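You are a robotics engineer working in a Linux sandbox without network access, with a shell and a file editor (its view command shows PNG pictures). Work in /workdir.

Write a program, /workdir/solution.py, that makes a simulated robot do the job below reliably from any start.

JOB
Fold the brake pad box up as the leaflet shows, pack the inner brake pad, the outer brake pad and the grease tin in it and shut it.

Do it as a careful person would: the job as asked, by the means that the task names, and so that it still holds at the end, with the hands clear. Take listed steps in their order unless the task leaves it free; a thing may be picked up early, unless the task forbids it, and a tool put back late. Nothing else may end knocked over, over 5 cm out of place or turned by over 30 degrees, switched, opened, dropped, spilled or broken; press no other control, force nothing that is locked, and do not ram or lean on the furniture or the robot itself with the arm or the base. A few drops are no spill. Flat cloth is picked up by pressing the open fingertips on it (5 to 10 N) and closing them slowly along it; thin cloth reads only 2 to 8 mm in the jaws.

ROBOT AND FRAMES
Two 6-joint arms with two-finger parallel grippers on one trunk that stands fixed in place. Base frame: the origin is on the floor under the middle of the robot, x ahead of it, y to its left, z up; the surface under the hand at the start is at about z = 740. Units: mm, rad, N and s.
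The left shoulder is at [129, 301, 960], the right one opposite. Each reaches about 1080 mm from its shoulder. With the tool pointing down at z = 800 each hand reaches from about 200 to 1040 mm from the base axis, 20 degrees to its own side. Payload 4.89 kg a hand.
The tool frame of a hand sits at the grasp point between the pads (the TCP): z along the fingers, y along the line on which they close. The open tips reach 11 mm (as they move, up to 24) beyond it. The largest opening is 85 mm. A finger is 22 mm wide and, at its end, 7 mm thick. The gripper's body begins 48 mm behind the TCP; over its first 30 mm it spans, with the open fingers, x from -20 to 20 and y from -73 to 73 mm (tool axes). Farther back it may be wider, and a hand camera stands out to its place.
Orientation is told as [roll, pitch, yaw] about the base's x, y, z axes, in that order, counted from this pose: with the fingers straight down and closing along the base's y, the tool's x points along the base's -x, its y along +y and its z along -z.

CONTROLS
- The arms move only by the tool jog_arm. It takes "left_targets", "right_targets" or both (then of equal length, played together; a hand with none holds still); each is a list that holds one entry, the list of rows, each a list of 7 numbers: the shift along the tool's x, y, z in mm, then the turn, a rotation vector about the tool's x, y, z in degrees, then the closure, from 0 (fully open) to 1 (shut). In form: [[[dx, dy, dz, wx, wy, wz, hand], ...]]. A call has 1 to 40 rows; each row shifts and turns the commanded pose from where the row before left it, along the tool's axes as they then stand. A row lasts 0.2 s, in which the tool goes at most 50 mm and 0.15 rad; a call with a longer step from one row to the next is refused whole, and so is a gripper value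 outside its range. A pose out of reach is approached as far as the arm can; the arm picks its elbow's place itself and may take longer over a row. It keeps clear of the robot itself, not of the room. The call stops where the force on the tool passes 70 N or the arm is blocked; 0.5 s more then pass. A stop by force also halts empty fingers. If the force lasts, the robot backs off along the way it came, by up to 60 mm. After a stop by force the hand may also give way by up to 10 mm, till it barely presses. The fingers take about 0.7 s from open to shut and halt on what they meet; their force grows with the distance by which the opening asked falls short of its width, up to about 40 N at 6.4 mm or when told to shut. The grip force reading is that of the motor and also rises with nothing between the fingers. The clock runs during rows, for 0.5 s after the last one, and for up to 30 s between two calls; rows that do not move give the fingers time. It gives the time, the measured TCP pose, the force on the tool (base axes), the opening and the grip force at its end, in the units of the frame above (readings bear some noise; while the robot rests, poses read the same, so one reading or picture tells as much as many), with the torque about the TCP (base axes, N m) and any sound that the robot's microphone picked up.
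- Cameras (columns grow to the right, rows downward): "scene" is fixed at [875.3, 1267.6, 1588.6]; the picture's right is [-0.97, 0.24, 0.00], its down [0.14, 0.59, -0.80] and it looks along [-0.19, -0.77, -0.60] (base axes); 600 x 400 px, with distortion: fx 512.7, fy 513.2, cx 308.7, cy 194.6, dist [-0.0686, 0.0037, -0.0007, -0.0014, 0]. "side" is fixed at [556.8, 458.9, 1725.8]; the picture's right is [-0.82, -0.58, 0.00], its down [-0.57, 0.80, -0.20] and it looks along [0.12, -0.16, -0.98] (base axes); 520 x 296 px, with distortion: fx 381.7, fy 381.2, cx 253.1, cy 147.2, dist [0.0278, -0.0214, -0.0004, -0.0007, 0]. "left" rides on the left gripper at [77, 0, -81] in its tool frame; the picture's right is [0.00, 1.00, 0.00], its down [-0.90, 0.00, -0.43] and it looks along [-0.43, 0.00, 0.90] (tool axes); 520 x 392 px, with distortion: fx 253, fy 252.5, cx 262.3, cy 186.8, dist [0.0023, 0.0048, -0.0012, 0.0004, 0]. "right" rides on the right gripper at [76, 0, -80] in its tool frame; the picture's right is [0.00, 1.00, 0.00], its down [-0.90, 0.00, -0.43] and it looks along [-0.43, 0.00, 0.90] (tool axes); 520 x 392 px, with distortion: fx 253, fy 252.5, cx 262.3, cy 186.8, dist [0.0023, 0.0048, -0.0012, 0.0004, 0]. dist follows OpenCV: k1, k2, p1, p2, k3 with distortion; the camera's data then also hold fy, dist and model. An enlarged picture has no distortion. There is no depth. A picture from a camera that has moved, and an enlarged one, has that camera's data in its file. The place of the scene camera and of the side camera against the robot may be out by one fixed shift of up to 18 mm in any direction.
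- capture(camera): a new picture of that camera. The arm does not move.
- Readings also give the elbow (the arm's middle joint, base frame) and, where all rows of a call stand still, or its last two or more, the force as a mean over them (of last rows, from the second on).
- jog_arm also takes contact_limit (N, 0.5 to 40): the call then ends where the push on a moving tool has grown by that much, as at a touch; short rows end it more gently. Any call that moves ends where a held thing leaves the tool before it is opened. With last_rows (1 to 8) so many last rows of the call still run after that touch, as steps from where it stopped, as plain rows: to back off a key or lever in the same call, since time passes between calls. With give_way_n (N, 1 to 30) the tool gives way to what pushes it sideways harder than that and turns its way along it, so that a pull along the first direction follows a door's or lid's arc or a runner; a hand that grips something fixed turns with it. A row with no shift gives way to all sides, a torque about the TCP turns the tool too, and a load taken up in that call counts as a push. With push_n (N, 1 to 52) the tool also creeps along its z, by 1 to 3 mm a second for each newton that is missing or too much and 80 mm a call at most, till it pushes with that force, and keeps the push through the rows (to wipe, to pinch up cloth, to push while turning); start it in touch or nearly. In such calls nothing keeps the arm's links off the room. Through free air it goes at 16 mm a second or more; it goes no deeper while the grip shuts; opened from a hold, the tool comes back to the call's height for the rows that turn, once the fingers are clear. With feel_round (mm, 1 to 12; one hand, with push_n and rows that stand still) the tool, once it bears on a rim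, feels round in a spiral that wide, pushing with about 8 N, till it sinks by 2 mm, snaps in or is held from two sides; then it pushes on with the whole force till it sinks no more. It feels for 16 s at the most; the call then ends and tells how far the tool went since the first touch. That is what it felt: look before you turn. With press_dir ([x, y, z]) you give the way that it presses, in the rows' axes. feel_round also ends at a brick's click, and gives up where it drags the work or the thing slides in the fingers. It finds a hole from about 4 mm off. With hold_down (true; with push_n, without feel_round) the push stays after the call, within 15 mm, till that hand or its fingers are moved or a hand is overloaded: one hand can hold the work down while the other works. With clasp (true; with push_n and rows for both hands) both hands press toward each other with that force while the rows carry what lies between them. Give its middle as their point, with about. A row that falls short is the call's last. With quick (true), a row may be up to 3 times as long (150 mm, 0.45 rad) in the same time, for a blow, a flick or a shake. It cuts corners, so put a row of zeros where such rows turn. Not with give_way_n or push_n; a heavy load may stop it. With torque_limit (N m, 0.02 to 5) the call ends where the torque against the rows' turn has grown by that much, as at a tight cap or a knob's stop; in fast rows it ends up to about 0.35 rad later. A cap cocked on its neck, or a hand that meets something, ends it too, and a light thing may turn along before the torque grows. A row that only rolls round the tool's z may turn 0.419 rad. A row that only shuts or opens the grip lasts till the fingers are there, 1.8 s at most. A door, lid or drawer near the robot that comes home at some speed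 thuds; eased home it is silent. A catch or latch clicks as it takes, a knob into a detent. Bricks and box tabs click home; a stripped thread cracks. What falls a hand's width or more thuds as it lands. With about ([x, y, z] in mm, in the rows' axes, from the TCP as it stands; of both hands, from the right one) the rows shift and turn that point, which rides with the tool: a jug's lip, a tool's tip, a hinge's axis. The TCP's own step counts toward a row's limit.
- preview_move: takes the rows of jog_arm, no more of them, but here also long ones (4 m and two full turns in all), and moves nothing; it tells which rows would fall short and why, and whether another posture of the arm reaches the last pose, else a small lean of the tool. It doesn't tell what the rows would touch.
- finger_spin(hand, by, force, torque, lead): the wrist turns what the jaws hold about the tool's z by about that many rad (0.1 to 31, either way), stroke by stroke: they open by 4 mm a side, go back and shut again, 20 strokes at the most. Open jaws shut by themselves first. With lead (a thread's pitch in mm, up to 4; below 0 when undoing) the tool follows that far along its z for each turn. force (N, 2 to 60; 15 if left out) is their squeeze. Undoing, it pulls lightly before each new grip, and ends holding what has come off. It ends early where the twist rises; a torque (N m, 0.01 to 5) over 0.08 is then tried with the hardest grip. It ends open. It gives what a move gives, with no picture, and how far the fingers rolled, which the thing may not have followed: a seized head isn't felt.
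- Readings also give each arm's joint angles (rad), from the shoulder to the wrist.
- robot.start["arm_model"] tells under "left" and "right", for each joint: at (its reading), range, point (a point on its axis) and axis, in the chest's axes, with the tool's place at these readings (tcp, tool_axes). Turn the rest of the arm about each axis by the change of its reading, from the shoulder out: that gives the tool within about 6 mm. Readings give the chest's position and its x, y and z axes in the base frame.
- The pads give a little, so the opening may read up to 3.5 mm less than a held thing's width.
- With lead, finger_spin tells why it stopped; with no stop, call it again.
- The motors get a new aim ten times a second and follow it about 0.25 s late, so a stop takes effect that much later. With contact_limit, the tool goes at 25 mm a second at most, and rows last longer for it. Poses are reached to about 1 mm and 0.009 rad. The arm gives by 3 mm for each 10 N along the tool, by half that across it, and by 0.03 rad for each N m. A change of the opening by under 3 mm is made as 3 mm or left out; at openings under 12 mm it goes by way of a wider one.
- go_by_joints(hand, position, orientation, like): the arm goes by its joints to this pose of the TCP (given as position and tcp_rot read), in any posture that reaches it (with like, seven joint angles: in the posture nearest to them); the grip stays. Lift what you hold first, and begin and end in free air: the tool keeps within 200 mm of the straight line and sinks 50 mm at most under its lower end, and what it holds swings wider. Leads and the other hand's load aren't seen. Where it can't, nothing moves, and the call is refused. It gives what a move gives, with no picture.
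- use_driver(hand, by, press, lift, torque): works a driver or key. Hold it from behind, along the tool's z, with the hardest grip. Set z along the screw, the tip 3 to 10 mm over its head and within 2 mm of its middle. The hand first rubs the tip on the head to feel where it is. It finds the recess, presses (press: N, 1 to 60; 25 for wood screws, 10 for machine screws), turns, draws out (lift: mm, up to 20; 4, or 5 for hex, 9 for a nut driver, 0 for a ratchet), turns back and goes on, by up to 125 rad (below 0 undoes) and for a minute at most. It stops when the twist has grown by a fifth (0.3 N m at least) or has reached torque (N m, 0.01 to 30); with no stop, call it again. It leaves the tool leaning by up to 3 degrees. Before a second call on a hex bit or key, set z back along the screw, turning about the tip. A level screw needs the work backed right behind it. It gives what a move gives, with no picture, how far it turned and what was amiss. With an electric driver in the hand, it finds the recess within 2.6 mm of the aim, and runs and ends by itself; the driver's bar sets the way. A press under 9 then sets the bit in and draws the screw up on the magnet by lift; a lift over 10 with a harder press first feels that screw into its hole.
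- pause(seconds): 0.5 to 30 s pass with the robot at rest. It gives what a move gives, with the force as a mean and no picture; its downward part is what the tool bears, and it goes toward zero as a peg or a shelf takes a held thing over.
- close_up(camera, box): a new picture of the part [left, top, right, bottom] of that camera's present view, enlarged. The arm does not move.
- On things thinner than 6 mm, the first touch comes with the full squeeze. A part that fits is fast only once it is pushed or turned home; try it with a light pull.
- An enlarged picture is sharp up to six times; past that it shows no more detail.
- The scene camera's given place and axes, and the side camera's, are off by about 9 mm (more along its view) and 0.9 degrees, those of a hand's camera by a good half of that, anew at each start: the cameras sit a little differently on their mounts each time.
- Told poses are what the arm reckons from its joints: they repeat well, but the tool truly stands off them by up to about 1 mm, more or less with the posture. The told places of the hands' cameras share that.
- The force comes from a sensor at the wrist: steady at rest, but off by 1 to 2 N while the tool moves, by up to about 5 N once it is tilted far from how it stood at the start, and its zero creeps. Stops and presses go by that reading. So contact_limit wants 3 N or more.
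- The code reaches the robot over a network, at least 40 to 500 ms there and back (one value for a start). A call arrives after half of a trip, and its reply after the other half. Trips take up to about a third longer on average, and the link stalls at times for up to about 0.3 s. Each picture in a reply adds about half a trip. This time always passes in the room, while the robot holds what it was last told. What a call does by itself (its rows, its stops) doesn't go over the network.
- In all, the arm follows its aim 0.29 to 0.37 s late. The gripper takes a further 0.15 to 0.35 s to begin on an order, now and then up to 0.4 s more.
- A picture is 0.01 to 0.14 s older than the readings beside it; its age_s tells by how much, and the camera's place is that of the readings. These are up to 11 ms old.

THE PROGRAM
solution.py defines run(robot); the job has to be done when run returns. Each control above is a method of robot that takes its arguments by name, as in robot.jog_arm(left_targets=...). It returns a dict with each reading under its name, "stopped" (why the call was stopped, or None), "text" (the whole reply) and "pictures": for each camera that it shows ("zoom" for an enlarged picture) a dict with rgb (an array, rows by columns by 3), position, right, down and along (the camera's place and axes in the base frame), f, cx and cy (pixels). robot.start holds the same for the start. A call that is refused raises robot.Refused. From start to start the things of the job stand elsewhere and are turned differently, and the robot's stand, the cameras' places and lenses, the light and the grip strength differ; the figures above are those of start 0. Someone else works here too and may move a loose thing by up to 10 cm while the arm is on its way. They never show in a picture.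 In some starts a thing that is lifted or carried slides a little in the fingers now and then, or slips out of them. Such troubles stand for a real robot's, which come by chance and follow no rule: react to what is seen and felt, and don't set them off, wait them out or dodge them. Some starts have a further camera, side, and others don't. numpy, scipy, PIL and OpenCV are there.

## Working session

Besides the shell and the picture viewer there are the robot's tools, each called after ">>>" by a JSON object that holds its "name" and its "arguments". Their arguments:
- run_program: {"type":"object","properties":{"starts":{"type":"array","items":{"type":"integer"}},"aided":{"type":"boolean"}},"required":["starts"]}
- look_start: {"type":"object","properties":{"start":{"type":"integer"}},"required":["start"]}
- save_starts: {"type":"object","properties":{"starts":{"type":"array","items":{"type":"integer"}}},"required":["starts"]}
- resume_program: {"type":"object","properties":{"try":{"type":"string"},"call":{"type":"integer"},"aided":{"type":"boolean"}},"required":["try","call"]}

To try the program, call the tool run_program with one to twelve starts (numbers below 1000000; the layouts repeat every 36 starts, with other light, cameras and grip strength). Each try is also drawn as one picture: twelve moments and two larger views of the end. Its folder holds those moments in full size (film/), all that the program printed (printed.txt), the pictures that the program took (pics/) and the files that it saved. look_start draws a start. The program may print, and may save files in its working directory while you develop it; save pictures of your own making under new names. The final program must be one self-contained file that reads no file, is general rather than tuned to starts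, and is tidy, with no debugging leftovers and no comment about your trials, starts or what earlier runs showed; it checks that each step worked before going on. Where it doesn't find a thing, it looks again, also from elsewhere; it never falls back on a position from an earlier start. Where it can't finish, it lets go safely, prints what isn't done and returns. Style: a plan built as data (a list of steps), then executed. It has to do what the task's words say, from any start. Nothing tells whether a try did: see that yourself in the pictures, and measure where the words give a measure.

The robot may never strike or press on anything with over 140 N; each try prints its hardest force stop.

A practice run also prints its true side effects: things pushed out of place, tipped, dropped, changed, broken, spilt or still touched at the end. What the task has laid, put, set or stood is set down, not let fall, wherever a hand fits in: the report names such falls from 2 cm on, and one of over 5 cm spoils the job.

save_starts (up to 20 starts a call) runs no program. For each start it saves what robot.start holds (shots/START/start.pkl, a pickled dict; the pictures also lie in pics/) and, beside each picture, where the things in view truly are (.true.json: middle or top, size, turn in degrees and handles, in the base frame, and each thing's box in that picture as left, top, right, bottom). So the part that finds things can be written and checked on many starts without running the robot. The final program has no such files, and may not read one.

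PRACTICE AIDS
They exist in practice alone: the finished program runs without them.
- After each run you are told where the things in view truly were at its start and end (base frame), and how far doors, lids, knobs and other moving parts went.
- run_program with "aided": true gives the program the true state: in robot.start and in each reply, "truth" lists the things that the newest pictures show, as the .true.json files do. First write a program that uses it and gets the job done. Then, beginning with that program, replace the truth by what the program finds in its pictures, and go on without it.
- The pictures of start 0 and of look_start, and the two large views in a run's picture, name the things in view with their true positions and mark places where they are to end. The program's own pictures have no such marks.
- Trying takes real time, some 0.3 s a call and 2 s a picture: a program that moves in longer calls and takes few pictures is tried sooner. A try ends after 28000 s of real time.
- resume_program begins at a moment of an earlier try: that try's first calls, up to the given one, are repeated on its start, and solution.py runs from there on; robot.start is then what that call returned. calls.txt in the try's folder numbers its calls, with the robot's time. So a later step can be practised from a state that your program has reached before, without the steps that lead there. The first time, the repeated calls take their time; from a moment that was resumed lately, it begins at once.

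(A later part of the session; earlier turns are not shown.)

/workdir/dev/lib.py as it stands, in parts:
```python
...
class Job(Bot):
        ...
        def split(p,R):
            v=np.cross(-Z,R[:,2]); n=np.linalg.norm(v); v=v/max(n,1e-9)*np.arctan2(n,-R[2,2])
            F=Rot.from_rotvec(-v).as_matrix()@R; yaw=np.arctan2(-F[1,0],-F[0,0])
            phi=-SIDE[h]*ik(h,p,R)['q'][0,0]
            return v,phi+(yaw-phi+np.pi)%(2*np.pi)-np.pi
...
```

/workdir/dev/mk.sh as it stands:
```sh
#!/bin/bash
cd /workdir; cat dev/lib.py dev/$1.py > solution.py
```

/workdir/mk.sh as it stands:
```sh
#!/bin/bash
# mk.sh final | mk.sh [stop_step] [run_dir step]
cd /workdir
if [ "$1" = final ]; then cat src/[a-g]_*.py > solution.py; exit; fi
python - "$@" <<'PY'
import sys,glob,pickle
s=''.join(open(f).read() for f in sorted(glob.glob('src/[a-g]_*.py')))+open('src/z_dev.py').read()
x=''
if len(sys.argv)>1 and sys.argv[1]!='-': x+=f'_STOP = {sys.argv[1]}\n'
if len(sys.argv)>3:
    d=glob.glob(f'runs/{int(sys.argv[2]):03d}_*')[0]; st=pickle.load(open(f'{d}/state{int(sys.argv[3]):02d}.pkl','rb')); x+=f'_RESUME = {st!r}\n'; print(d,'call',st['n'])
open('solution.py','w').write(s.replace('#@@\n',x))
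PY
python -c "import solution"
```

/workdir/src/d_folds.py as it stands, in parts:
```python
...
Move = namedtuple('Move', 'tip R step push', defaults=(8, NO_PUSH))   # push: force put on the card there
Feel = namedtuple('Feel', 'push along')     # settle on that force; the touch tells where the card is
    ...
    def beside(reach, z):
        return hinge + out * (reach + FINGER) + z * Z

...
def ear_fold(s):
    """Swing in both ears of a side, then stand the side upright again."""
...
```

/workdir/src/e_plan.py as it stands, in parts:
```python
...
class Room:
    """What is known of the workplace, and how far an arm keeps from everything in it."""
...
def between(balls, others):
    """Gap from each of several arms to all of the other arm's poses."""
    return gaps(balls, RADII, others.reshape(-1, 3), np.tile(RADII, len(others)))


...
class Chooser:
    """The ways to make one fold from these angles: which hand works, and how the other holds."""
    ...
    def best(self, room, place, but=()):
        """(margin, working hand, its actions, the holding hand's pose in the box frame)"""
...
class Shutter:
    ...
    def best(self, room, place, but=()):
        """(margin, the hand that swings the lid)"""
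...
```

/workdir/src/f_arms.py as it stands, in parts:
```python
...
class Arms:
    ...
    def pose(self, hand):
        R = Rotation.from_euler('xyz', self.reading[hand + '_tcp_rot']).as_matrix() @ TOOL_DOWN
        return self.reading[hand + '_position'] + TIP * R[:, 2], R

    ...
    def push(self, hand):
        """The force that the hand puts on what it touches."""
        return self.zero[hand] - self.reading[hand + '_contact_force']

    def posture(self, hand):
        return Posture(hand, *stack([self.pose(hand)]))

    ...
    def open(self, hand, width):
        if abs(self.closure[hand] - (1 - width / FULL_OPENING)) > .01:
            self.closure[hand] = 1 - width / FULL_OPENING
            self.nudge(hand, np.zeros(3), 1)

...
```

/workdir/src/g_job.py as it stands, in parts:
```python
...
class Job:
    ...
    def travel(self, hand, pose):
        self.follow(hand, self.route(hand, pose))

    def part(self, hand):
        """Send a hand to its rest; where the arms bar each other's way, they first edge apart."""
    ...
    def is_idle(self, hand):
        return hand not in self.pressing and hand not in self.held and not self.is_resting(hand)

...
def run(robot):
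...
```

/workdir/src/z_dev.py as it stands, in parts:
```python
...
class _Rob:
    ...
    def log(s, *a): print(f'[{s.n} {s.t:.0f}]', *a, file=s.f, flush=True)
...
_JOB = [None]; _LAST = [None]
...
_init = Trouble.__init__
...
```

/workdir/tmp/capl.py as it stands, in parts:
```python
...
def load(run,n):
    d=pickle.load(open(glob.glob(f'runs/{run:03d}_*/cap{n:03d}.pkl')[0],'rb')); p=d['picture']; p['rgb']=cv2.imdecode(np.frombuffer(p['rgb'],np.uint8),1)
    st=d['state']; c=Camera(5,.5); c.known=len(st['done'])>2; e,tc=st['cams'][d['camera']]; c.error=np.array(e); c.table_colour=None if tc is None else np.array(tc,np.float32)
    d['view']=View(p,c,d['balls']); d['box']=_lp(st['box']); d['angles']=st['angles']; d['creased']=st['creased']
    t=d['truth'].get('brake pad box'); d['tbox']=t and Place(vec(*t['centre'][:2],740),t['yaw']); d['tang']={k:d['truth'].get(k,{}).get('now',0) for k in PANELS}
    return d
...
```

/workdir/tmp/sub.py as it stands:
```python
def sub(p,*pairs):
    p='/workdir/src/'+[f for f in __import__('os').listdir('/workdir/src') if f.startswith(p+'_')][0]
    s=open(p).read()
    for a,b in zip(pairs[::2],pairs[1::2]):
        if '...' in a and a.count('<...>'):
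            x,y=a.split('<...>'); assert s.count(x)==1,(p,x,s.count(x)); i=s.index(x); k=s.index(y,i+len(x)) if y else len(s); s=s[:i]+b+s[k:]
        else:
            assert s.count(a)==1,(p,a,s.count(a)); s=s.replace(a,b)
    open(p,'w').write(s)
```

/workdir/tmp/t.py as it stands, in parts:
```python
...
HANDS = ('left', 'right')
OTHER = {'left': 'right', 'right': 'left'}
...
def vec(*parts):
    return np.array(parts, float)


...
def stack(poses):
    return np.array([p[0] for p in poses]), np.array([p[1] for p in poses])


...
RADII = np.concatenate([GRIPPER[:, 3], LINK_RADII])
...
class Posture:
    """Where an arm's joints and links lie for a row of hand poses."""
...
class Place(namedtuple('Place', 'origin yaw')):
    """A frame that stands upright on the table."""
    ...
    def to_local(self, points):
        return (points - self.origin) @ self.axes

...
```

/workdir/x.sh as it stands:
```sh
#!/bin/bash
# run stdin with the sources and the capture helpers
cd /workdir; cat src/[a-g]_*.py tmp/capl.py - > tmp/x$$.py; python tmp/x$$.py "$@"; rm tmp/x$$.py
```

>>> {"name": "run_program", "arguments": {"starts": [23,0], "aided": true}}

```text
start 23: the program ran to its end; ended at 1294 s after 489 calls; force stops 3, the hardest at 70 N; side effects: none; picture: runs/059_start23/film.png
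truly, at the start (base frame, mm): brake pad box middle [624.0, -117.0, 741.0], turned 91.0 degrees; inner brake pad middle [1053.0, -308.0, 749.0], turned -116.0 degrees; brake pad box inside top [622.0, -117.0, 743.0], turned 91.0 degrees; outer brake pad middle [889.0, -267.0, 749.0], turned -6.0 degrees; grease tin middle [752.0, -313.0, 749.0], turned -32.0 degrees; box leaflet middle [718.0, -519.0, 873.0], turned -178.0 degrees; brake pad box right back ear middle [527.0, -6.0, 741.0], turned to 0.0 degrees (shut 90.0, open 0.0); brake pad box right side middle [622.0, -4.0, 741.0], turned to 0.0 degrees (shut 90.0, open 0.0); brake pad box right lid wing middle [433.0, -17.0, 741.0], turned to 0.0 degrees (shut 90.0, open 0.0); brake pad box back wall middle [528.0, -119.0, 741.0], turned to -0.0 degrees (shut 90.0, open 0.0); brake pad box right front ear middle [720.0, -3.0, 741.0], turned to -0.0 degrees (shut 90.0, open 0.0); brake pad box lid middle [438.0, -120.0, 741.0], turned to 0.0 degrees (shut 90.0, open 0.0); brake pad box front wall middle [720.0, -116.0, 741.0], turned to -0.0 degrees (shut 90.0, open 0.0); brake pad box left back ear middle [531.0, -231.0, 741.0], turned to 0.0 degrees (shut 90.0, open 0.0); brake pad box wall top middle [745.0, -115.0, 741.0], turned to -0.0 degrees (shut 90.0, open 0.0); brake pad box left side middle [626.0, -230.0, 741.0], turned to 0.0 degrees (shut 90.0, open 0.0)
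truly, at the end (base frame, mm): brake pad box middle [633.0, -118.0, 741.0], turned 110.0 degrees; inner brake pad middle [645.0, -163.0, 752.0], turned -159.0 degrees; brake pad box inside top [631.0, -118.0, 743.0], turned 110.0 degrees; outer brake pad middle [612.0, -75.0, 752.0], turned 21.0 degrees; grease tin middle [630.0, -118.0, 752.0], turned -43.0 degrees; brake pad box left back ear middle [588.0, -204.0, 762.0], turned to 89.4 degrees (shut 90.0, open 0.0); brake pad box back wall middle [562.0, -143.0, 763.0], turned to 87.2 degrees (shut 90.0, open 0.0)
truly, parts that move: brake pad box right back ear turns from 90 (shut) to 0 (open) degrees: 0 at the start, -78.6 to 154.9 on the way, 89.4 at the end; brake pad box right side turns from 90 (shut) to 0 (open) degrees: 0 at the start, 0 to 160.7 on the way, 91.5 at the end; brake pad box right lid wing turns from 90 (shut) to 0 (open) degrees: 0 at the start, 0 to 172 on the way, 91.1 at the end; brake pad box back wall turns from 90 (shut) to 0 (open) degrees: -0 at the start, -0.3 to 90.6 on the way, 87.2 at the end; brake pad box right front ear turns from 90 (shut) to 0 (open) degrees: -0 at the start, -78.7 to 155.8 on the way, 89.6 at the end; brake pad box lid turns from 90 (shut) to 0 (open) degrees: 0 at the start, -0.2 to 94.4 on the way, 94.4 at the end; brake pad box front wall turns from 90 (shut) to 0 (open) degrees: -0 at the start, -0.1 to 90.6 on the way, 89.3 at the end; brake pad box left back ear turns from 90 (shut) to 0 (open) degrees: 0 at the start, -78.9 to 158.7 on the way, 89.4 at the end
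fold the lid's flap: stopped in row 4 (right hand): the force on the tool passed its limit at 70 N (the readings are from after the stop); the commanded pose is now the measured one
crease the lid: stopped in row 4 (right hand): the force on the tool passed its limit at 70 N (the readings are from after the stop); the commanded pose is now the measured one
crease the lid: stopped in row 5 (right hand): the force on the tool passed its limit at 70 N (the readings are from after the stop); the commanded pose is now the measured one
The box is folded, packed and shut.

start 0: the program ran to its end; ended at 654 s after 245 calls; force stops 0; side effects: none; picture: runs/059_start0/film.png
truly, at the start (base frame, mm): brake pad box middle [580.0, 357.0, 741.0], turned 125.0 degrees; inner brake pad middle [867.0, 470.0, 749.0], turned -142.0 degrees; brake pad box inside top [579.0, 356.0, 743.0], turned 125.0 degrees; outer brake pad middle [796.0, 250.0, 749.0], turned 107.0 degrees; grease tin middle [669.0, 193.0, 749.0], turned 86.0 degrees; brake pad box right side middle [515.0, 449.0, 741.0], turned to 0.0 degrees (shut 90.0, open 0.0); brake pad box right front ear middle [595.0, 505.0, 741.0], turned to -0.0 degrees (shut 90.0, open 0.0); brake pad box right back ear middle [438.0, 395.0, 741.0], turned to 0.0 degrees (shut 90.0, open 0.0); brake pad box front wall middle [659.0, 412.0, 741.0], turned to -0.0 degrees (shut 90.0, open 0.0); brake pad box wall top middle [679.0, 426.0, 741.0], turned to -0.0 degrees (shut 90.0, open 0.0); brake pad box inner wall middle [699.0, 440.0, 741.0], turned to 0.0 degrees (shut 90.0, open 0.0); brake pad box left lid wing middle [485.0, 164.0, 741.0], turned to 0.0 degrees (shut 90.0, open 0.0); brake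 pad box back wall middle [502.0, 302.0, 741.0], turned to -0.0 degrees (shut 90.0, open 0.0); brake pad box left back ear middle [567.0, 210.0, 741.0], turned to 0.0 degrees (shut 90.0, open 0.0); brake pad box right lid wing middle [366.0, 333.0, 741.0], turned to 0.0 degrees (shut 90.0, open 0.0); brake pad box lid middle [428.0, 250.0, 741.0], turned to 0.0 degrees (shut 90.0, open 0.0)
truly, at the end (base frame, mm): brake pad box middle [551.0, 295.0, 741.0], turned -171.0 degrees; inner brake pad middle [867.0, 470.0, 749.0], turned -142.0 degrees; brake pad box inside top [551.0, 294.0, 743.0], turned -171.0 degrees; outer brake pad middle [744.0, 476.0, 749.0], turned 107.0 degrees; grease tin middle [867.0, 355.0, 749.0], turned 87.0 degrees; brake pad box right front ear middle [430.0, 368.0, 764.0], turned to -43.4 degrees (shut 90.0, open 0.0); brake pad box right side middle [462.0, 282.0, 763.0], turned to 94.4 degrees (shut 90.0, open 0.0); brake pad box inner wall middle [529.0, 439.0, 742.0], turned to 0.0 degrees (shut 90.0, open 0.0); brake pad box wall top middle [533.0, 415.0, 742.0], turned to 0.0 degrees (shut 90.0, open 0.0); brake pad box front wall middle [537.0, 390.0, 742.0], turned to 0.0 degrees (shut 90.0, open 0.0); brake pad box left front ear middle [603.0, 376.0, 762.0], turned to 88.3 degrees (shut 90.0, open 0.0); brake pad box right back ear middle [459.0, 192.0, 764.0], turned to -43.5 degrees (shut 90.0, open 0.0)
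truly, parts that move: brake pad box right side turns from 90 (shut) to 0 (open) degrees: 0 at the start, 0 to 160.4 on the way, 94.4 at the end; brake pad box right front ear turns from 90 (shut) to 0 (open) degrees: -0 at the start, -77.8 to 0.1 on the way, -43.4 at the end; brake pad box right back ear turns from 90 (shut) to 0 (open) degrees: 0 at the start, -77.8 to 0.6 on the way, -43.5 at the end; brake pad box front wall turns from 90 (shut) to 0 (open) degrees: -0 at the start, -0 to 0.2 on the way, 0 at the end; brake pad box wall top turns from 90 (shut) to 0 (open) degrees: -0 at the start, -0 to 0.1 on the way, 0 at the end; brake pad box inner wall turns from 90 (shut) to 0 (open) degrees: 0 at the start, 0 to 0.1 on the way, 0 at the end; brake pad box left lid wing turns from 90 (shut) to 0 (open) degrees: 0 at the start, 0 to 0.5 on the way, 0.1 at the end; brake pad box back wall turns from 90 (shut) to 0 (open) degrees: -0 at the start, -0 to 0.3 on the way, 0 at the end
fold in the right ears: an arm fell short of its aim
fold in the right ears: an arm fell short of its aim
fold in the right ears: an arm fell short of its aim
fold in the right ears: an arm fell short of its aim
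fold in the right ears: an arm fell short of its aim
Not done: fold in the right ears; fold up the front wall and roll it over the ears; fold the lid's left wing; fold the lid's right wing; fold the lid's flap; crease the lid; raise the back wall; pack the inner brake pad; pack the outer brake pad; pack the grease tin; shut the lid and tuck in its flap
```

```bash
cd /workdir; cat > lg.sh <<'EOF'
#!/bin/bash
# lg.sh run[_startN] [from to]: the log without moves, or all of it between two calls
r=${1%%_*}; s=${1#*_}; [ "$s" = "$1" ] && s='*' || s=start$s
f=$(ls -d /workdir/runs/$(printf %03d $r)_$s | head -1)/log.txt
if [ -z "$2" ]; then grep -v '^\[[0-9 ]*\]      ' $f; else awk -v a=$2 -v b=$3 '{n=substr($1,2)+0} n>=a&&n<=b' $f; fi | sed 's/  */ /g; s/\[ /[/g; s/ \]/]/g; s/the commanded pose.*//; s/(the readings.*//' | cut -c1-${W:-230}
EOF
sed -i 's|d=glob.glob(f.runs/{int(sys.argv\[2\]):03d}_\*.)\[0\]|rr=sys.argv[2].split("_"); d=glob.glob(f"runs/{int(rr[0]):03d}_"+("start"+rr[1] if rr[1:] else "*"))[0]|' mk.sh; grep -n "rr=" mk.sh | cut -c1-120; W=150 ./lg.sh 59_23 | grep -v "^\[[0-9 ]*\] see" ; echo; W=200 ./lg.sh 59_0
```

```text
11:    rr=sys.argv[2].split("_"); d=glob.glob(f"runs/{int(rr[0]):03d}_"+("start"+rr[1] if rr[1:] else "*"))[0]; st=pickl
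[0 0] ===== 0 find the blank and the parts
[4 0] table Place(origin=array([721.6, -296.6, 740.]), yaw=0.0) leaflet Place(origin=array([720.6, -425.6, 740.]), yaw=181.5) {'inner brake pad': Plac
[4 0] ===== 1 slide the blank within reach
[4 0] work_place Place(origin=array([637.6, -120.6, 740.]), yaw=np.float64(121.00132544886812)) cpu 0.8
[4 0] slide ['left', 'right'] 15 [637.6 -120.6] 91 -> [637.6 -120.6] 127
[30 56] work_place Place(origin=array([609.8, -110.5, 740.]), yaw=np.float64(109.86165413162753)) cpu 0.4
[30 56] slide ['left'] 15 [629.8 -130.5] 110 -> [605.8 -106.5] 110
[42 89] work_place Place(origin=array([615.9, -115.9, 740.]), yaw=np.float64(110.23169450003132)) cpu 0.1
[42 89] ===== 2 learn how the hands' cameras sit
[56 127] cams {'left': array([-0.5, 5.7, 0.5, -0.1, 0.6, 0.2]), 'right': array([-1. , -3.5, -7.5, -0.4, -0. , -0.2])} box [613.1 -114.1] 110.5 err [-1
[56 127] ===== 3 fold up the left side
[83 202] ===== 4 fold up the right side
[110 284] ===== 5 fold in the left ears
[117 299] sight_box share 0.67 cpu 0.3
[133 361] ===== 6 fold in the right ears
[158 443] ===== 7 fold up the front wall and roll it over the ears
[183 523] SOUND heard: click, click
[197 555] ===== 8 fold the lid's left wing
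[223 638] ===== 9 fold the lid's right wing
[250 710] ===== 10 fold the lid's flap
[268 750] STOPPED stopped in row 4 (right hand): the force on the tool passed its limit at 70 N 
[268 750] TROUBLE stopped in row 4 (right hand): the force on the tool passed its limit at 70 N 
[299 819] ===== 11 crease the lid
[314 849] STOPPED stopped in row 4 (right hand): the force on the tool passed its limit at 70 N 
[314 849] TROUBLE stopped in row 4 (right hand): the force on the tool passed its limit at 70 N 
[334 890] STOPPED stopped in row 5 (right hand): the force on the tool passed its limit at 70 N 
[334 890] TROUBLE stopped in row 5 (right hand): the force on the tool passed its limit at 70 N 
[367 963] ===== 12 raise the back wall
[389 1029] ===== 13 pack the inner brake pad
[392 1039] sight_thing [887.6 -268.6 740.] -5.0 score 0.87 from [889.6 -269.6 740.] 0.0
[393 1039] label ('outer brake pad', np.float32(0.6246884))
[395 1046] sight_thing [1052.6 -309.6 740.] 64.0 score 0.86 from [1051.6 -308.6 740.] 60.0
[396 1046] label ('inner brake pad', np.float32(0.51478475))
[396 1046] thing inner brake pad [1052.6 -309.6 740.] 64.0 err [-0.4 -1.6] 0.0
[396 1046] slide ['right'] 9 [1052.6 -309.6] 64 -> [962.6 -324.6] 64
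[407 1075] sight_thing [963.6 -322.6 740.] 63.0 score 0.86 from [962.6 -324.6 740.] 60.0
[408 1075] label ('inner brake pad', np.float32(0.51626337))
[408 1075] thing inner brake pad [963.6 -322.6 740.] 63.0 err [0.6 0.4] -1.0
[420 1110] STOPPED stopped in row 24 (right hand): the force on the tool changed by as much as was asked; 
[420 1110] TROUBLE stopped in row 24 (right hand): the force on the tool changed by as much as was asked; 
[425 1118] sight_thing [642.8 -163.8 743.] -158.1 score 0.87 from [643.8 -163.8 743.] -160.1
[425 1118] ===== 14 pack the outer brake pad
[428 1125] sight_thing [889.6 -268.6 740.] 173.0 score 0.86 from [890.6 -268.6 740.] 170.0
[429 1125] label ('outer brake pad', np.float32(0.6405151))
[429 1125] thing outer brake pad [889.6 -268.6 740.] 173.0 err [0.6 -1.6] -1.0
[441 1159] STOPPED stopped in row 24 (right hand): the force on the tool changed by as much as was asked; 
[441 1159] TROUBLE stopped in row 24 (right hand): the force on the tool changed by as much as was asked; 
[446 1168] sight_thing [609.5 -75.6 743.] -160.1 score 0.84 from [610.5 -75.6 743.] -160.1
[446 1168] ===== 15 pack the grease tin
[449 1176] sight_thing [750.6 -316.6 740.] 0.0 score 0.84 from [751.6 -314.6 740.] 0.0
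[449 1176] thing grease tin [750.6 -316.6 740.] 0.0 err [-1.4 -3.6] 32.0
[461 1210] STOPPED stopped in row 24 (right hand): the force on the tool changed by as much as was asked; 
[461 1210] TROUBLE stopped in row 24 (right hand): the force on the tool changed by as much as was asked; 
[466 1217] sight_thing [627.7 -120.3 743.] -70.2 score 0.66 from [627.7 -121.3 743.] -70.2
[466 1217] ===== 16 shut the lid and tuck in its flap
[489 1294] END cpu 30

[0 0] ===== 0 find the blank and the parts
[4 0] table Place(origin=array([789.2, 316.3, 740.]), yaw=45.5) leaflet Place(origin=array([881.3, 204.6, 740.]), yaw=226.0) {'inner brake pad': Place(origin=array([870.2, 484.3, 740.]), yaw=40.0), 'o
[4 0] ===== 1 slide the blank within reach
[4 0] work_place Place(origin=array([585.2, 236.3, 740.]), yaw=np.float64(170.19958647288513)) cpu 5.3
[7 16] sight_thing [675.2 197.3 740.] 0.0 score 0.83 from [675.2 196.3 740.] 0.0
[7 16] thing grease tin [675.2 197.3 740.] 0.0 err [6.2 4.3] -86.0
[16 41] STOPPED stopped in row 13 (left hand): the force on the tool changed by as much as was asked; 
[16 41] TROUBLE stopped in row 13 (left hand): the force on the tool changed by as much as was asked; 
[19 46] work_place Place(origin=array([585.2, 236.3, 740.]), yaw=np.float64(170.19958647288513)) cpu 5.2
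[19 46] slide ['left'] 15 [585.2 356.3] 125 -> [585.2 212.3] 125
[33 86] see share 1.00 moved 26.0 box [589.4 260.] 126.2 err [-2.2 -1.3] 0.2 | 
[33 86] work_place Place(origin=array([589.4, 240. , 740.]), yaw=np.float64(171.15214284680565)) cpu 4.1
[36 99] sight_thing [802.2 255.3 740.] 109.0 score 0.80 from [804.2 253.3 740.] 110.0
[37 99] label ('outer brake pad', np.float32(0.5953977))
[37 99] thing outer brake pad [802.2 255.3 740.] 109.0 err [6.2 6.3] 1.0
[46 123] STOPPED stopped in row 13 (left hand): the force on the tool changed by as much as was asked; 
[46 123] TROUBLE stopped in row 13 (left hand): the force on the tool changed by as much as was asked; 
[49 128] work_place Place(origin=array([589.4, 240. , 740.]), yaw=np.float64(171.15214284680565)) cpu 4.2
[49 128] slide ['left', 'right'] 15 [589.4 240.] 126 -> [589.4 240.] 180
[75 186] see share 1.00 moved 40.4 box [584.1 244.8] 154.4 err [-1.1 2.] 0.4 | 
[75 186] work_place Place(origin=array([524.1, 284.8, 740.]), yaw=np.float64(199.35788437673878)) cpu 4.0
[75 186] slide ['left'] 15 [584.1 244.8] 154 -> [512.1 292.8] 154
[89 231] see share 1.00 moved 16.2 box [534.6 275.2] 155.5 err [3.7 4.9] 0.5 | 
[89 231] work_place Place(origin=array([514.6, 275.2, 740.]), yaw=np.float64(200.48390422898038)) cpu 3.8
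[89 231] slide ['left', 'right'] 15 [514.6 275.2] 155 -> [514.6 275.2] 209
[114 292] see share 1.00 moved 51.8 box [547.1 284.3] 189.1 err [1. 6.6] 0.1 | 
[114 292] work_place Place(origin=array([547.1, 284.3, 740.]), yaw=np.float64(189.07831276264218)) cpu 0.2
[114 292] ===== 2 learn how the hands' cameras sit
[127 322] see share 1.00 moved 7.7 box [551. 290.3] 188.8 err [-3.9 1.3] -0.2 | 
[127 322] cams {'left': array([-1.5, -3.6, -9.3, -0.3, -0.4, 0.2]), 'right': array([0.1, -2.2, -13.4, -0.6, -0.1, -0.])} box [548.6 291.] 188.8 err [-1.6 0.3] -0.2 | 
[127 322] ===== 3 fold up the left side
[135 340] see share 1.00 moved 0.5 box [548.5 291.4] 188.8 err [-1.5 -0.2] -0.2 | 
[154 398] see share 0.99 moved 2.3 box [548.4 292.9] 189.3 err [-1.4 0.3] 0.3 | ls=96/96 lfe=-44/-45? lbe=-44/-45
[154 398] ===== 4 fold up the right side
[161 413] see share 1.00 moved 0.8 box [547.6 292.9] 189.2 err [-0.6 0.2] 0.2 | ls=96/96 lfe=-44/-45 lbe=-44/-45
[181 471] see share 0.98 moved 4.8 box [551.3 294.7] 188.8 err [-1.2 0.5] -0.2 | ls=96/95 lfe=-44/-44? lbe=-44/-45 rs=94/94 rfe=-44/-44 rbe=-44/-44
[181 471] ===== 5 fold in the left ears
[189 489] sight_box share 0.59 cpu 0.3
[189 489] TROUBLE the box isn't seen where it should be ['carry_out', '<lambda>', 'crease', 'look_at_box', 'see_box']
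[191 492] see share 0.89 moved 1.1 box [550.6 295.3] 188.9 err [-0.6 -0.2] -0.1 | ls=96/95 lfe=-44/-44 lbe=-44/-45 rs=94/94 rfe=-44/-44 rbe=-44/-44
[209 550] see share 1.00 moved 2.5 box [552.9 295.] 188.8 err [-1.9 0.3] -0.2 | ls=94/92 lfe=92/88 lbe=89/89 rs=94/94 rfe=-44/-43 rbe=-44/-44
[209 550] ===== 6 fold in the right ears
[212 560] TROUBLE an arm fell short of its aim ['crease', 'press_on', 'approach', 'go', 'play']
[216 570] see share 1.00 moved 0.3 box [552.8 295.2] 188.8 err [-1.8 0.] -0.2 | ls=94/92 lfe=92/88 lbe=89/89 rs=94/94 rfe=-43/-43 rbe=-43/-44
[219 580] TROUBLE an arm fell short of its aim ['crease', 'press_on', 'approach', 'go', 'play']
[223 590] see share 1.00 moved 0.2 box [552.8 295.4] 188.9 err [-1.9 -0.1] -0.1 | ls=94/92 lfe=92/88 lbe=89/89 rs=94/94 rfe=-43/-43 rbe=-43/-44
[226 600] TROUBLE an arm fell short of its aim ['crease', 'press_on', 'approach', 'go', 'play']
[230 609] see share 1.00 moved 0.3 box [552.7 295.2] 188.8 err [-1.7 0.1] -0.2 | ls=94/92 lfe=92/88 lbe=89/89 rs=94/94 rfe=-43/-43 rbe=-43/-44
[233 619] TROUBLE an arm fell short of its aim ['crease', 'press_on', 'approach', 'go', 'play']
[237 629] see share 1.00 moved 0.4 box [553. 295.3] 188.8 err [-2.1 0.] -0.2 | ls=94/92 lfe=92/88 lbe=89/89 rs=94/94 rfe=-43/-43 rbe=-43/-44
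[240 639] TROUBLE an arm fell short of its aim ['crease', 'press_on', 'approach', 'go', 'play']
[244 648] see share 1.00 moved 0.1 box [553. 295.3] 188.8 err [-2. -0.] -0.2 | ls=94/92 lfe=92/88 lbe=89/89 rs=94/94 rfe=-43/-43 rbe=-43/-44
[245 654] END cpu 43
```

```bash
cd /workdir; W=170 ./lg.sh 59_23 258 272; echo ...; W=170 ./lg.sh 59_23 278 295; echo ...;  W=170 ./lg.sh 59_23 307 316
```

```text
[258 732] see share 0.97 moved 0.7 box [625.2 -116.6] 109.5 err [-1.9 -0.6] 0.5 | fw=90/89? wt=90/91 iw=90/88 ls=94/92 lfe=87/90? lbe=87/89 lw=95/94 rs=96/92 rfe=87/90? r
[259 736] right 12 tip [-0.5 307.4 57.3] aim [-0. 306.5 57.] push [-0.6 0. -0.9] other [-4.2 -1.6 -14.4] w 0
[260 738] right 3 tip [0.3 305.9 56.1] aim [-0. 306.5 57.] push [-0.3 -0.5 -0.7] other [-3.8 -2.1 -14.1] w 0
[261 740] right 6 tip [1. 306.3 11.5] aim [-0. 306.5 12.] push [-0.7 0.1 -0.3] other [-3.8 -2. -14.5] w 0
[262 742] left 5 tip [30.8 156.3 2.4] aim [37.1 163.7 -20.2] push [4.5 9.1 -46.4] other [-0.3 0.2 -0.3] w 0
[263 744] left 1 tip [30.9 156.3 2.3] aim [35.1 161.5 -18.3] push [2. 4.5 -44.] other [-0.3 0.1 -0.1] w 0
[264 745] right 5 tip [0.8 307. -0.1] aim [0.1 307.1 -1.4] push [-0.2 -1.3 -5.5] other [2.3 4.7 -43.6] w 0
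[265 746] right 1 tip [0.8 307. -0.1] aim [0.1 307.1 -0.9] push [0.2 -0.7 -5.5] other [2.3 4.9 -43.8] w 0
[266 748] right 1 tip [0.8 307. -0.1] aim [0.1 307.1 -0.4] push [0.6 0.6 -2.7] other [2.1 4.5 -43.8] w 0
[267 749] right 1 tip [0.8 306.9 -0.1] aim [0.1 307.1 -0.8] push [0.7 0.9 -2.9] other [2. 4.4 -44.] w 0
[268 750] STOPPED stopped in row 4 (right hand): the force on the tool passed its limit at 70 N 
[268 750] TROUBLE stopped in row 4 (right hand): the force on the tool passed its limit at 70 N 
[269 754] right 9 tip [1.7 302. 83.8] aim [1.3 302.6 85.] push [-0.2 0.4 0.1] other [0. 0. -4.] w 0
[270 756] left 8 tip [31. 156. 83.6] aim [30.9 156.2 85.] push [-0.5 -0. 0.1] other [-0.1 0. 0.2] w 0
...
[278 772] left 2 tip [30.5 155.8 2.6] aim [30. 156.8 -3.7] push [-4.8 -0.2 -13.6] other [-0.3 0. 0.3] w 0
[280 775] see share 0.97 moved 1.1 box [624. -116.7] 109.5 err [-1.6 0.6] 0.5 | fw=90/89? wt=90/91? iw=90/88 flap=-1/0 ls=94/92 lfe=87/90? lbe=87/89 lw=95/94 rs=96/92 rfe
[281 779] right 12 tip [1. 306.7 56.9] aim [0. 306.5 57.] push [0.3 0.3 0.] other [-4.5 -0.3 -13.9] w 0
[282 781] right 3 tip [0.1 306.2 57.4] aim [0. 306.5 57.] push [-0.1 0.3 0.2] other [-4.3 -0.7 -13.9] w 0
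[283 783] right 6 tip [-0.4 306.2 12.1] aim [0. 306.5 12.] push [-0.3 -0.3 -0.5] other [-3.8 -0.6 -14.4] w 0
[284 785] left 5 tip [31.1 155.4 2.2] aim [37.3 162.1 -20.5] push [6.7 6.7 -44.3] other [-0.3 -0.2 -0.6] w 0
[285 786] left 1 tip [31.1 155.4 2.1] aim [34.8 161.2 -19.6] push [1.4 5.7 -45.9] other [-0.2 -0.2 -0.6] w 0
[286 788] right 5 tip [0.3 306.3 0.] aim [0.1 307.1 -1.4] push [-0.4 0. -0.7] other [1.4 5.4 -46.2] w 0
[287 789] right 1 tip [0.2 306.3 0.] aim [0.1 307.1 -2.5] push [0.7 -0.1 -5.5] other [1.7 5.8 -45.7] w 0
[288 790] right 1 tip [0.2 306.3 0.] aim [0.1 307.1 -2.] push [0.7 -0.1 -5.5] other [1.5 5.5 -46.] w 0
[289 792] right 1 tip [0.2 306.3 0.] aim [0.1 307.1 -1.5] push [0.9 0.4 -2.5] other [1.4 5.4 -46.1] w 0
[290 794] right 9 tip [-0.6 299.8 0.2] aim [-0.8 290.2 1.9] push [0.2 -25.7 -1.9] other [1.7 7.4 -45.8] w 0
[291 796] right 1 tip [-0.6 299.7 0.2] aim [-0.7 291.3 0.9] push [1.3 -24.7 -4.4] other [1.5 7.5 -45.5] w 0
[292 799] right 11 tip [-0.7 298.5 7.4] aim [-0.5 292.2 9.7] push [1.6 -17.6 1.1] other [1.4 7.3 -46.] w 0
[293 803] right 18 tip [0.4 308.8 21.9] aim [0. 309.6 21.4] push [-0.4 0. 0.] other [1.2 7.5 -45.9] w 0
[294 810] right 31 tip [-0.2 303.3 32.4] aim [0. 304.2 32.] push [-0.5 0.4 0.3] other [1.3 7.2 -45.4] w 0
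...
[307 837] right 12 tip [0.5 293.6 56.4] aim [0. 293.5 57.] push [-0.1 0. -0.1] other [-2.3 -1.3 -16.5] w 0
[308 838] right 3 tip [-0.4 293.4 56.6] aim [0. 293.5 57.] push [-0.1 -0.3 0.2] other [-2.1 -1.7 -16.4] w 0
[309 841] right 6 tip [-0.3 293.1 11.6] aim [0. 293.5 12.] push [0. 0. -0.7] other [-2.1 -2.1 -16.9] w 0
[310 843] left 6 tip [-5.5 -36.4 4.5] aim [-0.3 -29.3 -23.5] push [3.8 9.2 -49.5] other [0.1 0.2 -0.4] w 0
[311 844] left 2 tip [-5.5 -36.4 4.4] aim [-2.2 -31.7 -19.4] push [0.9 4.3 -43.] other [-0.2 0.2 -0.5] w 0
[312 846] right 5 tip [-0. 294.3 0.1] aim [0.1 294.1 -1.4] push [0.4 -0.4 -2.5] other [0.8 3.8 -43.2] w 0
[313 848] right 1 tip [-0. 294.3 0.1] aim [0.1 294.1 -1.9] push [0.1 -0.9 -3.3] other [0.9 4. -43.] w 0
[314 849] STOPPED stopped in row 4 (right hand): the force on the tool passed its limit at 70 N 
[314 849] TROUBLE stopped in row 4 (right hand): the force on the tool passed its limit at 70 N 
[315 852] right 9 tip [-0. 287.1 84.3] aim [0. 286.7 85.] push [0.2 0. 0.4] other [-1.3 -0.4 -4.] w 0
[316 854] left 8 tip [-6. -37. 83.5] aim [-5.8 -36.3 85.] push [0. 0.1 0.6] other [0.1 0.2 0.4] w 0
```

```bash
cd /workdir; W=170 ./lg.sh 59_0 209 215; python - <<'EOF'
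import pickle,numpy as np
np.set_printoptions(suppress=True,precision=2)
d=pickle.load(open('runs/059_start0/state06.pkl','rb')); print(d['n'],d['box'],d['things'])
EOF
sed -n 208,216p runs/059_start0/calls.txt
```

```text
[209 550] see share 1.00 moved 2.5 box [552.9 295.] 188.8 err [-1.9 0.3] -0.2 | ls=94/92 lfe=92/88 lbe=89/89 rs=94/94 rfe=-44/-43 rbe=-44/-44
[209 550] ===== 6 fold in the right ears
[210 557] left 25 tip [-30. -27.6 66.] aim [-29. -27.8 65.4] push [0.6 -0.4 -0.7] other [-2.1 0.3 -1.1] w 0
[211 559] left 3 tip [-29.5 -28.5 64.8] aim [-29. -27.8 65.4] push [-0.2 -0.7 -1.3] other [-1.9 0.2 -1.] w 0
[212 560] TROUBLE an arm fell short of its aim ['crease', 'press_on', 'approach', 'go', 'play']
[213 562] left 4 tip [-29.2 -28.6 84.9] aim [-29.3 -28.7 85.] push [0.3 1.8 1.2] other [-2.4 0.2 -0.9] w 0
209 ([552.9479583159138, 295.00688375932947, 740.0], 188.8376754402087) {'inner brake pad': ([870.2458127695814, 484.30430329689153, 740.0], 40.0), 'outer brake pad': ([742.2458127695814, 480.30430329689153, 740.0], 109.0), 'grease tin': ([870.2458127695814, 362.30430329689153, 740.0], 59.99999999999999)}
208 550.4 s jog_arm
209 550.8 s capture
210 557.4 s jog_arm
211 559.0 s jog_arm
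212 560.4 s jog_arm
213 562.2 s jog_arm
214 568.4 s jog_arm
215 570.0 s jog_arm
216 570.4 s capture
```

```bash
cd /workdir/tmp; cat > e.py <<'EOF'
from sub import sub
sub('z', "    _init(self, *a); _JOB[0] and _JOB[0].robot.log('TROUBLE', *a, [f.name for f in _tb.extract_stack()[-7:-1] if f.name != 'new'])",
"""    _init(self, *a); j = _JOB[0]
    if not j or 'changed by as much' in a[0] and 'probe' in [f.name for f in _tb.extract_stack()]: return
    j.robot.log('TROUBLE', a[0][:70], [f.name for f in _tb.extract_stack()[-7:-1] if f.name != 'new'])
    if 'fell short' in a[0] or 'stopped in' in a[0]:
        P = {h: j.arms.posture(h) for h in HANDS}
        j.robot.log('   why', [l[:200] for l in j.arms.reading['text'].split('\\n') if ':' not in l[:28] and 'joints allow' not in l][:3], 'gap', between(P['left'].balls, P['right'].balls).round())
        for h in HANDS: j.robot.log('   ', h, 'at', j.arms.pose(h)[0], 'local', j.room.box and j.room.box.to_local(j.arms.pose(h)[0]), 'z', j.arms.pose(h)[1][:, 2].round(2).tolist(), 'roll', P[h].roll.round(), 'slack', P[h].slack.round(), 'push', j.arms.push(h))""",
"        if r.get('stopped'): s.log('STOPPED', r['stopped'])\n", "")
sub('d', """             Move(beside(length + 1, 0), R, 4, -4 * Z), Move(beside(length, 0), R, 2, squeeze), Feel(squeeze, None)]""",
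"""             Move(beside(length + clear, .8), R), Move(beside(length - 1, .8), R, 4),
             Move(beside(length, 0), R, 2, squeeze), Feel(squeeze, None)]""",
"Move(vec(0, -182, 0), R)]", "Move(vec(0, -182, 1), R)]", "(-173, 0), (-167, 8)", "(-173, 1), (-167, 8)")
EOF
python e.py; cd ..; ./mk.sh 6 59_0 6
```

```text
runs/059_start0 call 209
```

>>> {"name": "resume_program", "arguments": {"try": "059_start0", "call": 209}}

```text
start 0: the program ran to its end; ended at 654 s after 36 calls; force stops 0; side effects: none; picture: runs/060_start0/film.png
truly, at the start (base frame, mm): brake pad box middle [580.0, 357.0, 741.0], turned 125.0 degrees; inner brake pad middle [867.0, 470.0, 749.0], turned -142.0 degrees; brake pad box inside top [579.0, 356.0, 743.0], turned 125.0 degrees; outer brake pad middle [796.0, 250.0, 749.0], turned 107.0 degrees; grease tin middle [669.0, 193.0, 749.0], turned 86.0 degrees; brake pad box right side middle [515.0, 449.0, 741.0], turned to 0.0 degrees (shut 90.0, open 0.0); brake pad box right front ear middle [595.0, 505.0, 741.0], turned to -0.0 degrees (shut 90.0, open 0.0); brake pad box right back ear middle [438.0, 395.0, 741.0], turned to 0.0 degrees (shut 90.0, open 0.0); brake pad box front wall middle [659.0, 412.0, 741.0], turned to -0.0 degrees (shut 90.0, open 0.0); brake pad box wall top middle [679.0, 426.0, 741.0], turned to -0.0 degrees (shut 90.0, open 0.0); brake pad box inner wall middle [699.0, 440.0, 741.0], turned to 0.0 degrees (shut 90.0, open 0.0); brake pad box left lid wing middle [485.0, 164.0, 741.0], turned to 0.0 degrees (shut 90.0, open 0.0); brake pad box back wall middle [502.0, 302.0, 741.0], turned to -0.0 degrees (shut 90.0, open 0.0); brake pad box left back ear middle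 [567.0, 210.0, 741.0], turned to 0.0 degrees (shut 90.0, open 0.0); brake pad box right lid wing middle [366.0, 333.0, 741.0], turned to 0.0 degrees (shut 90.0, open 0.0); brake pad box lid middle [428.0, 250.0, 741.0], turned to 0.0 degrees (shut 90.0, open 0.0)
truly, at the end (base frame, mm): brake pad box middle [551.0, 295.0, 741.0], turned -171.0 degrees; inner brake pad middle [867.0, 470.0, 749.0], turned -142.0 degrees; brake pad box inside top [551.0, 294.0, 743.0], turned -171.0 degrees; outer brake pad middle [744.0, 476.0, 749.0], turned 107.0 degrees; grease tin middle [867.0, 355.0, 749.0], turned 87.0 degrees; brake pad box right front ear middle [430.0, 368.0, 764.0], turned to -43.4 degrees (shut 90.0, open 0.0); brake pad box right side middle [462.0, 282.0, 763.0], turned to 94.4 degrees (shut 90.0, open 0.0); brake pad box inner wall middle [529.0, 439.0, 742.0], turned to 0.0 degrees (shut 90.0, open 0.0); brake pad box wall top middle [533.0, 415.0, 742.0], turned to 0.0 degrees (shut 90.0, open 0.0); brake pad box front wall middle [537.0, 390.0, 742.0], turned to 0.0 degrees (shut 90.0, open 0.0); brake pad box left front ear middle [603.0, 376.0, 762.0], turned to 88.3 degrees (shut 90.0, open 0.0); brake pad box right back ear middle [459.0, 192.0, 764.0], turned to -43.5 degrees (shut 90.0, open 0.0)
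truly, parts that move: brake pad box right side turns from 90 (shut) to 0 (open) degrees: 0 at the start, 0 to 160.4 on the way, 94.4 at the end; brake pad box right front ear turns from 90 (shut) to 0 (open) degrees: -0 at the start, -77.8 to 0.1 on the way, -43.4 at the end; brake pad box right back ear turns from 90 (shut) to 0 (open) degrees: 0 at the start, -77.8 to 0.6 on the way, -43.5 at the end; brake pad box front wall turns from 90 (shut) to 0 (open) degrees: -0 at the start, -0 to 0.2 on the way, 0 at the end; brake pad box wall top turns from 90 (shut) to 0 (open) degrees: -0 at the start, -0 to 0.1 on the way, 0 at the end; brake pad box inner wall turns from 90 (shut) to 0 (open) degrees: 0 at the start, 0 to 0.1 on the way, 0 at the end; brake pad box left lid wing turns from 90 (shut) to 0 (open) degrees: 0 at the start, 0 to 0.5 on the way, 0.1 at the end; brake pad box back wall turns from 90 (shut) to 0 (open) degrees: -0 at the start, -0 to 0.3 on the way, 0 at the end
fold in the right ears: an arm fell short of its aim
fold in the right ears: an arm fell short of its aim
fold in the right ears: an arm fell short of its aim
fold in the right ears: an arm fell short of its aim
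fold in the right ears: an arm fell short of its aim
Not done: fold in the right ears; fold up the front wall and roll it over the ears; fold the lid's left wing; fold the lid's right wing; fold the lid's flap; crease the lid; raise the back wall; pack the inner brake pad; pack the outer brake pad; pack the grease tin; shut the lid and tuck in its flap
```

```bash
cd /workdir; W=330 ./lg.sh 60 209 217; W=330 ./lg.sh 60 218 220
```

```text
[209 551] ===== 6 fold in the right ears
[210 557] left 25 tip [-30.2 -27.3 65.3] aim [-29. -27.8 65.4] push [0.2 0.3 0.4] other [-2.1 0.5 -1.1] w 0
[211 559] left 3 tip [-28.6 -28.4 65.4] aim [-29. -27.8 65.4] push [0.8 0.3 -0.2] other [-2.3 0.7 -1.] w 0
[212 560] TROUBLE an arm fell short of its aim ['crease', 'press_on', 'approach', 'go', 'play']
[212 560] why ['left hand out of reach, approached as far as the arm can: row 2 (row 2: the arm would meet the other arm; short by 7.0 mm and 0.0 rad)'] gap [14.]
[212 560] left at [576.8 327.4 800.1] local [-28.6 -28.3 60.1] z [-0.49, -0.07, -0.87] roll [-138.] slack [169.] push [0.2 0.3 -1.1]
[212 560] right at [521.6 274.7 986.9] local [34.1 15.2 246.9] z [0.19, -0.18, -0.97] roll [52.] slack [40.] push [2.2 0.1 -0.8]
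[213 562] left 4 tip [-28.6 -28.6 84.9] aim [-28.6 -28.3 85.] push [-0.8 0.8 0.5] other [-2.3 0.6 -0.9] w 0
[216 570] see share 1.00 moved 0.7 box [552.7 295.6] 188.9 | ls=94 lfe=92 lbe=89 rs=94 rfe=-43 rbe=-43
[217 577] left 25 tip [-28.9 -28.5 64.8] aim [-29. -27.8 65.4] push [-0.6 -0.3 -0.8] other [-2. 0.4 -1.4] w 0
[218 579] left 3 tip [-29.3 -28.6 65.9] aim [-29. -27.8 65.4] push [-0.7 0. 0.] other [-2.3 0.3 -1.5] w 0
[219 580] TROUBLE an arm fell short of its aim ['crease', 'press_on', 'approach', 'go', 'play']
[219 580] why ['left hand out of reach, approached as far as the arm can: row 3 (row 3: the arm would meet the other arm; short by 7.0 mm and 0.0 rad)'] gap [14.]
[219 580] left at [576.7 327.9 794.3] local [-28.7 -28.2 54.3] z [-0.49, -0.08, -0.87] roll [-138.] slack [169.] push [-0.4 -0.4 -0.6]
[219 580] right at [524.4 275. 986.1] local [31.1 16. 246.1] z [0.18, -0.19, -0.96] roll [52.] slack [32.] push [1.8 0.2 -1.2]
[220 582] left 4 tip [-28.7 -28.5 84.5] aim [-28.7 -28.2 85.] push [0.3 -0. 0.1] other [-2.2 0.2 -1.2] w 0
```

```bash
cd /workdir; ./x.sh <<'EOF'
import pickle
np.set_printoptions(suppress=True,precision=0)
c=pickle.load(open('runs/060_start0/cap216.pkl','rb'))
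d=pickle.load(open('runs/059_start0/state06.pkl','rb'))
room=Room(); room.box=Place(np.array(d['box'][0]),d['box'][1]); room.table=Place(np.array(d['table'][0]),d['table'][1]); room.leaflet=Place(np.array(d['leaflet'][0]),d['leaflet'][1]); room.angles=d['angles']
w=Chooser(ear_fold(1),room.angles).best(room,room.box); print(w[0],w[1])
tip,R=room.box.pose(w[3]); 
for z,rp in ((800.1,(np.array(d['aim']['right'][0]),np.array(d['aim']['right'][1]))),(794.3,c['poses']['right'])):
    a=Posture('left',*stack([(vec(tip[0],tip[1],z),R)])).balls[0]; b=Posture('right',*stack([rp])).balls[0]
    G=np.linalg.norm(a[:,None]-b,axis=-1)-RADII[:,None]-RADII
    for k in np.argsort(G.ravel())[:5]:
        i,j=divmod(k,len(RADII)); print(i,j,G[i,j].round(),a[i],b[j],RADII[i],RADII[j])
    print()
EOF
```

```text
14.207699818142242 right
29 19 13.0 [ 310.  295. 1313.] [ 396.  257. 1246.] 60.0 42.0
19 9 33.0 [ 624.  319. 1080.] [ 536.  299. 1116.] 42.0 22.0
24 17 46.0 [ 456.  456. 1194.] [ 486.  339. 1243.] 42.0 42.0
30 19 47.0 [ 262.  301. 1242.] [ 396.  257. 1246.] 52.0 42.0
29 18 48.0 [ 310.  295. 1313.] [ 443.  284. 1245.] 60.0 42.0

29 19 11.0 [ 313.  295. 1311.] [ 398.  259. 1246.] 60.0 42.0
19 9 33.0 [ 624.  319. 1075.] [ 539.  299. 1116.] 42.0 22.0
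24 17 46.0 [ 457.  456. 1190.] [ 488.  341. 1242.] 42.0 42.0
29 18 46.0 [ 313.  295. 1311.] [ 445.  286. 1245.] 60.0 42.0
30 19 47.0 [ 264.  301. 1241.] [ 398.  259. 1246.] 52.0 42.0
```

```bash
cd /workdir/tmp; cat > e.py <<'EOF'
from sub import sub
sub('a', "vec(42, 42, 42, 42, 42, 42, 42, 42, 42, 42, 44, 48, 60, 60, 60, 52", "vec(42, 42, 42, 42, 46, 42, 42, 42, 42, 42, 44, 48, 63, 60, 66, 52")
sub('g', '''        self.travel(hand, (pose[0] + above * Z, pose[1]))
        self.arms.open''', '''        if self.is_idle(OTHER[hand]):
            self.part(OTHER[hand])
        self.travel(hand, (pose[0] + above * Z, pose[1]))
        self.arms.open''', "self.arms.posture(other).balls)[0] < 15" if False else "arms.posture(other).balls)[0] < 15", "arms.posture(other).balls)[0] < 30")
EOF
python e.py; cd ..; ./mk.sh; cat > sm.sh <<'EOF'
#!/bin/bash
# sm.sh run: troubles and the last sighting of each start
for d in /workdir/runs/$(printf %03d $1)_*; do echo "== $(basename $d)"; grep -E "TROUBLE|why|Traceback|Error|REFUSED|END|SOUND.*(thud|crack)" $d/log.txt | sed 's/  */ /g; s/\[ /[/g' | cut -c1-${W:-200} | head -${N:-12}; grep "see share" $d/log.txt | tail -1 | sed 's/  */ /g' | cut -c1-260; done
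EOF
chmod +x sm.sh
```

```text
(no output)
```

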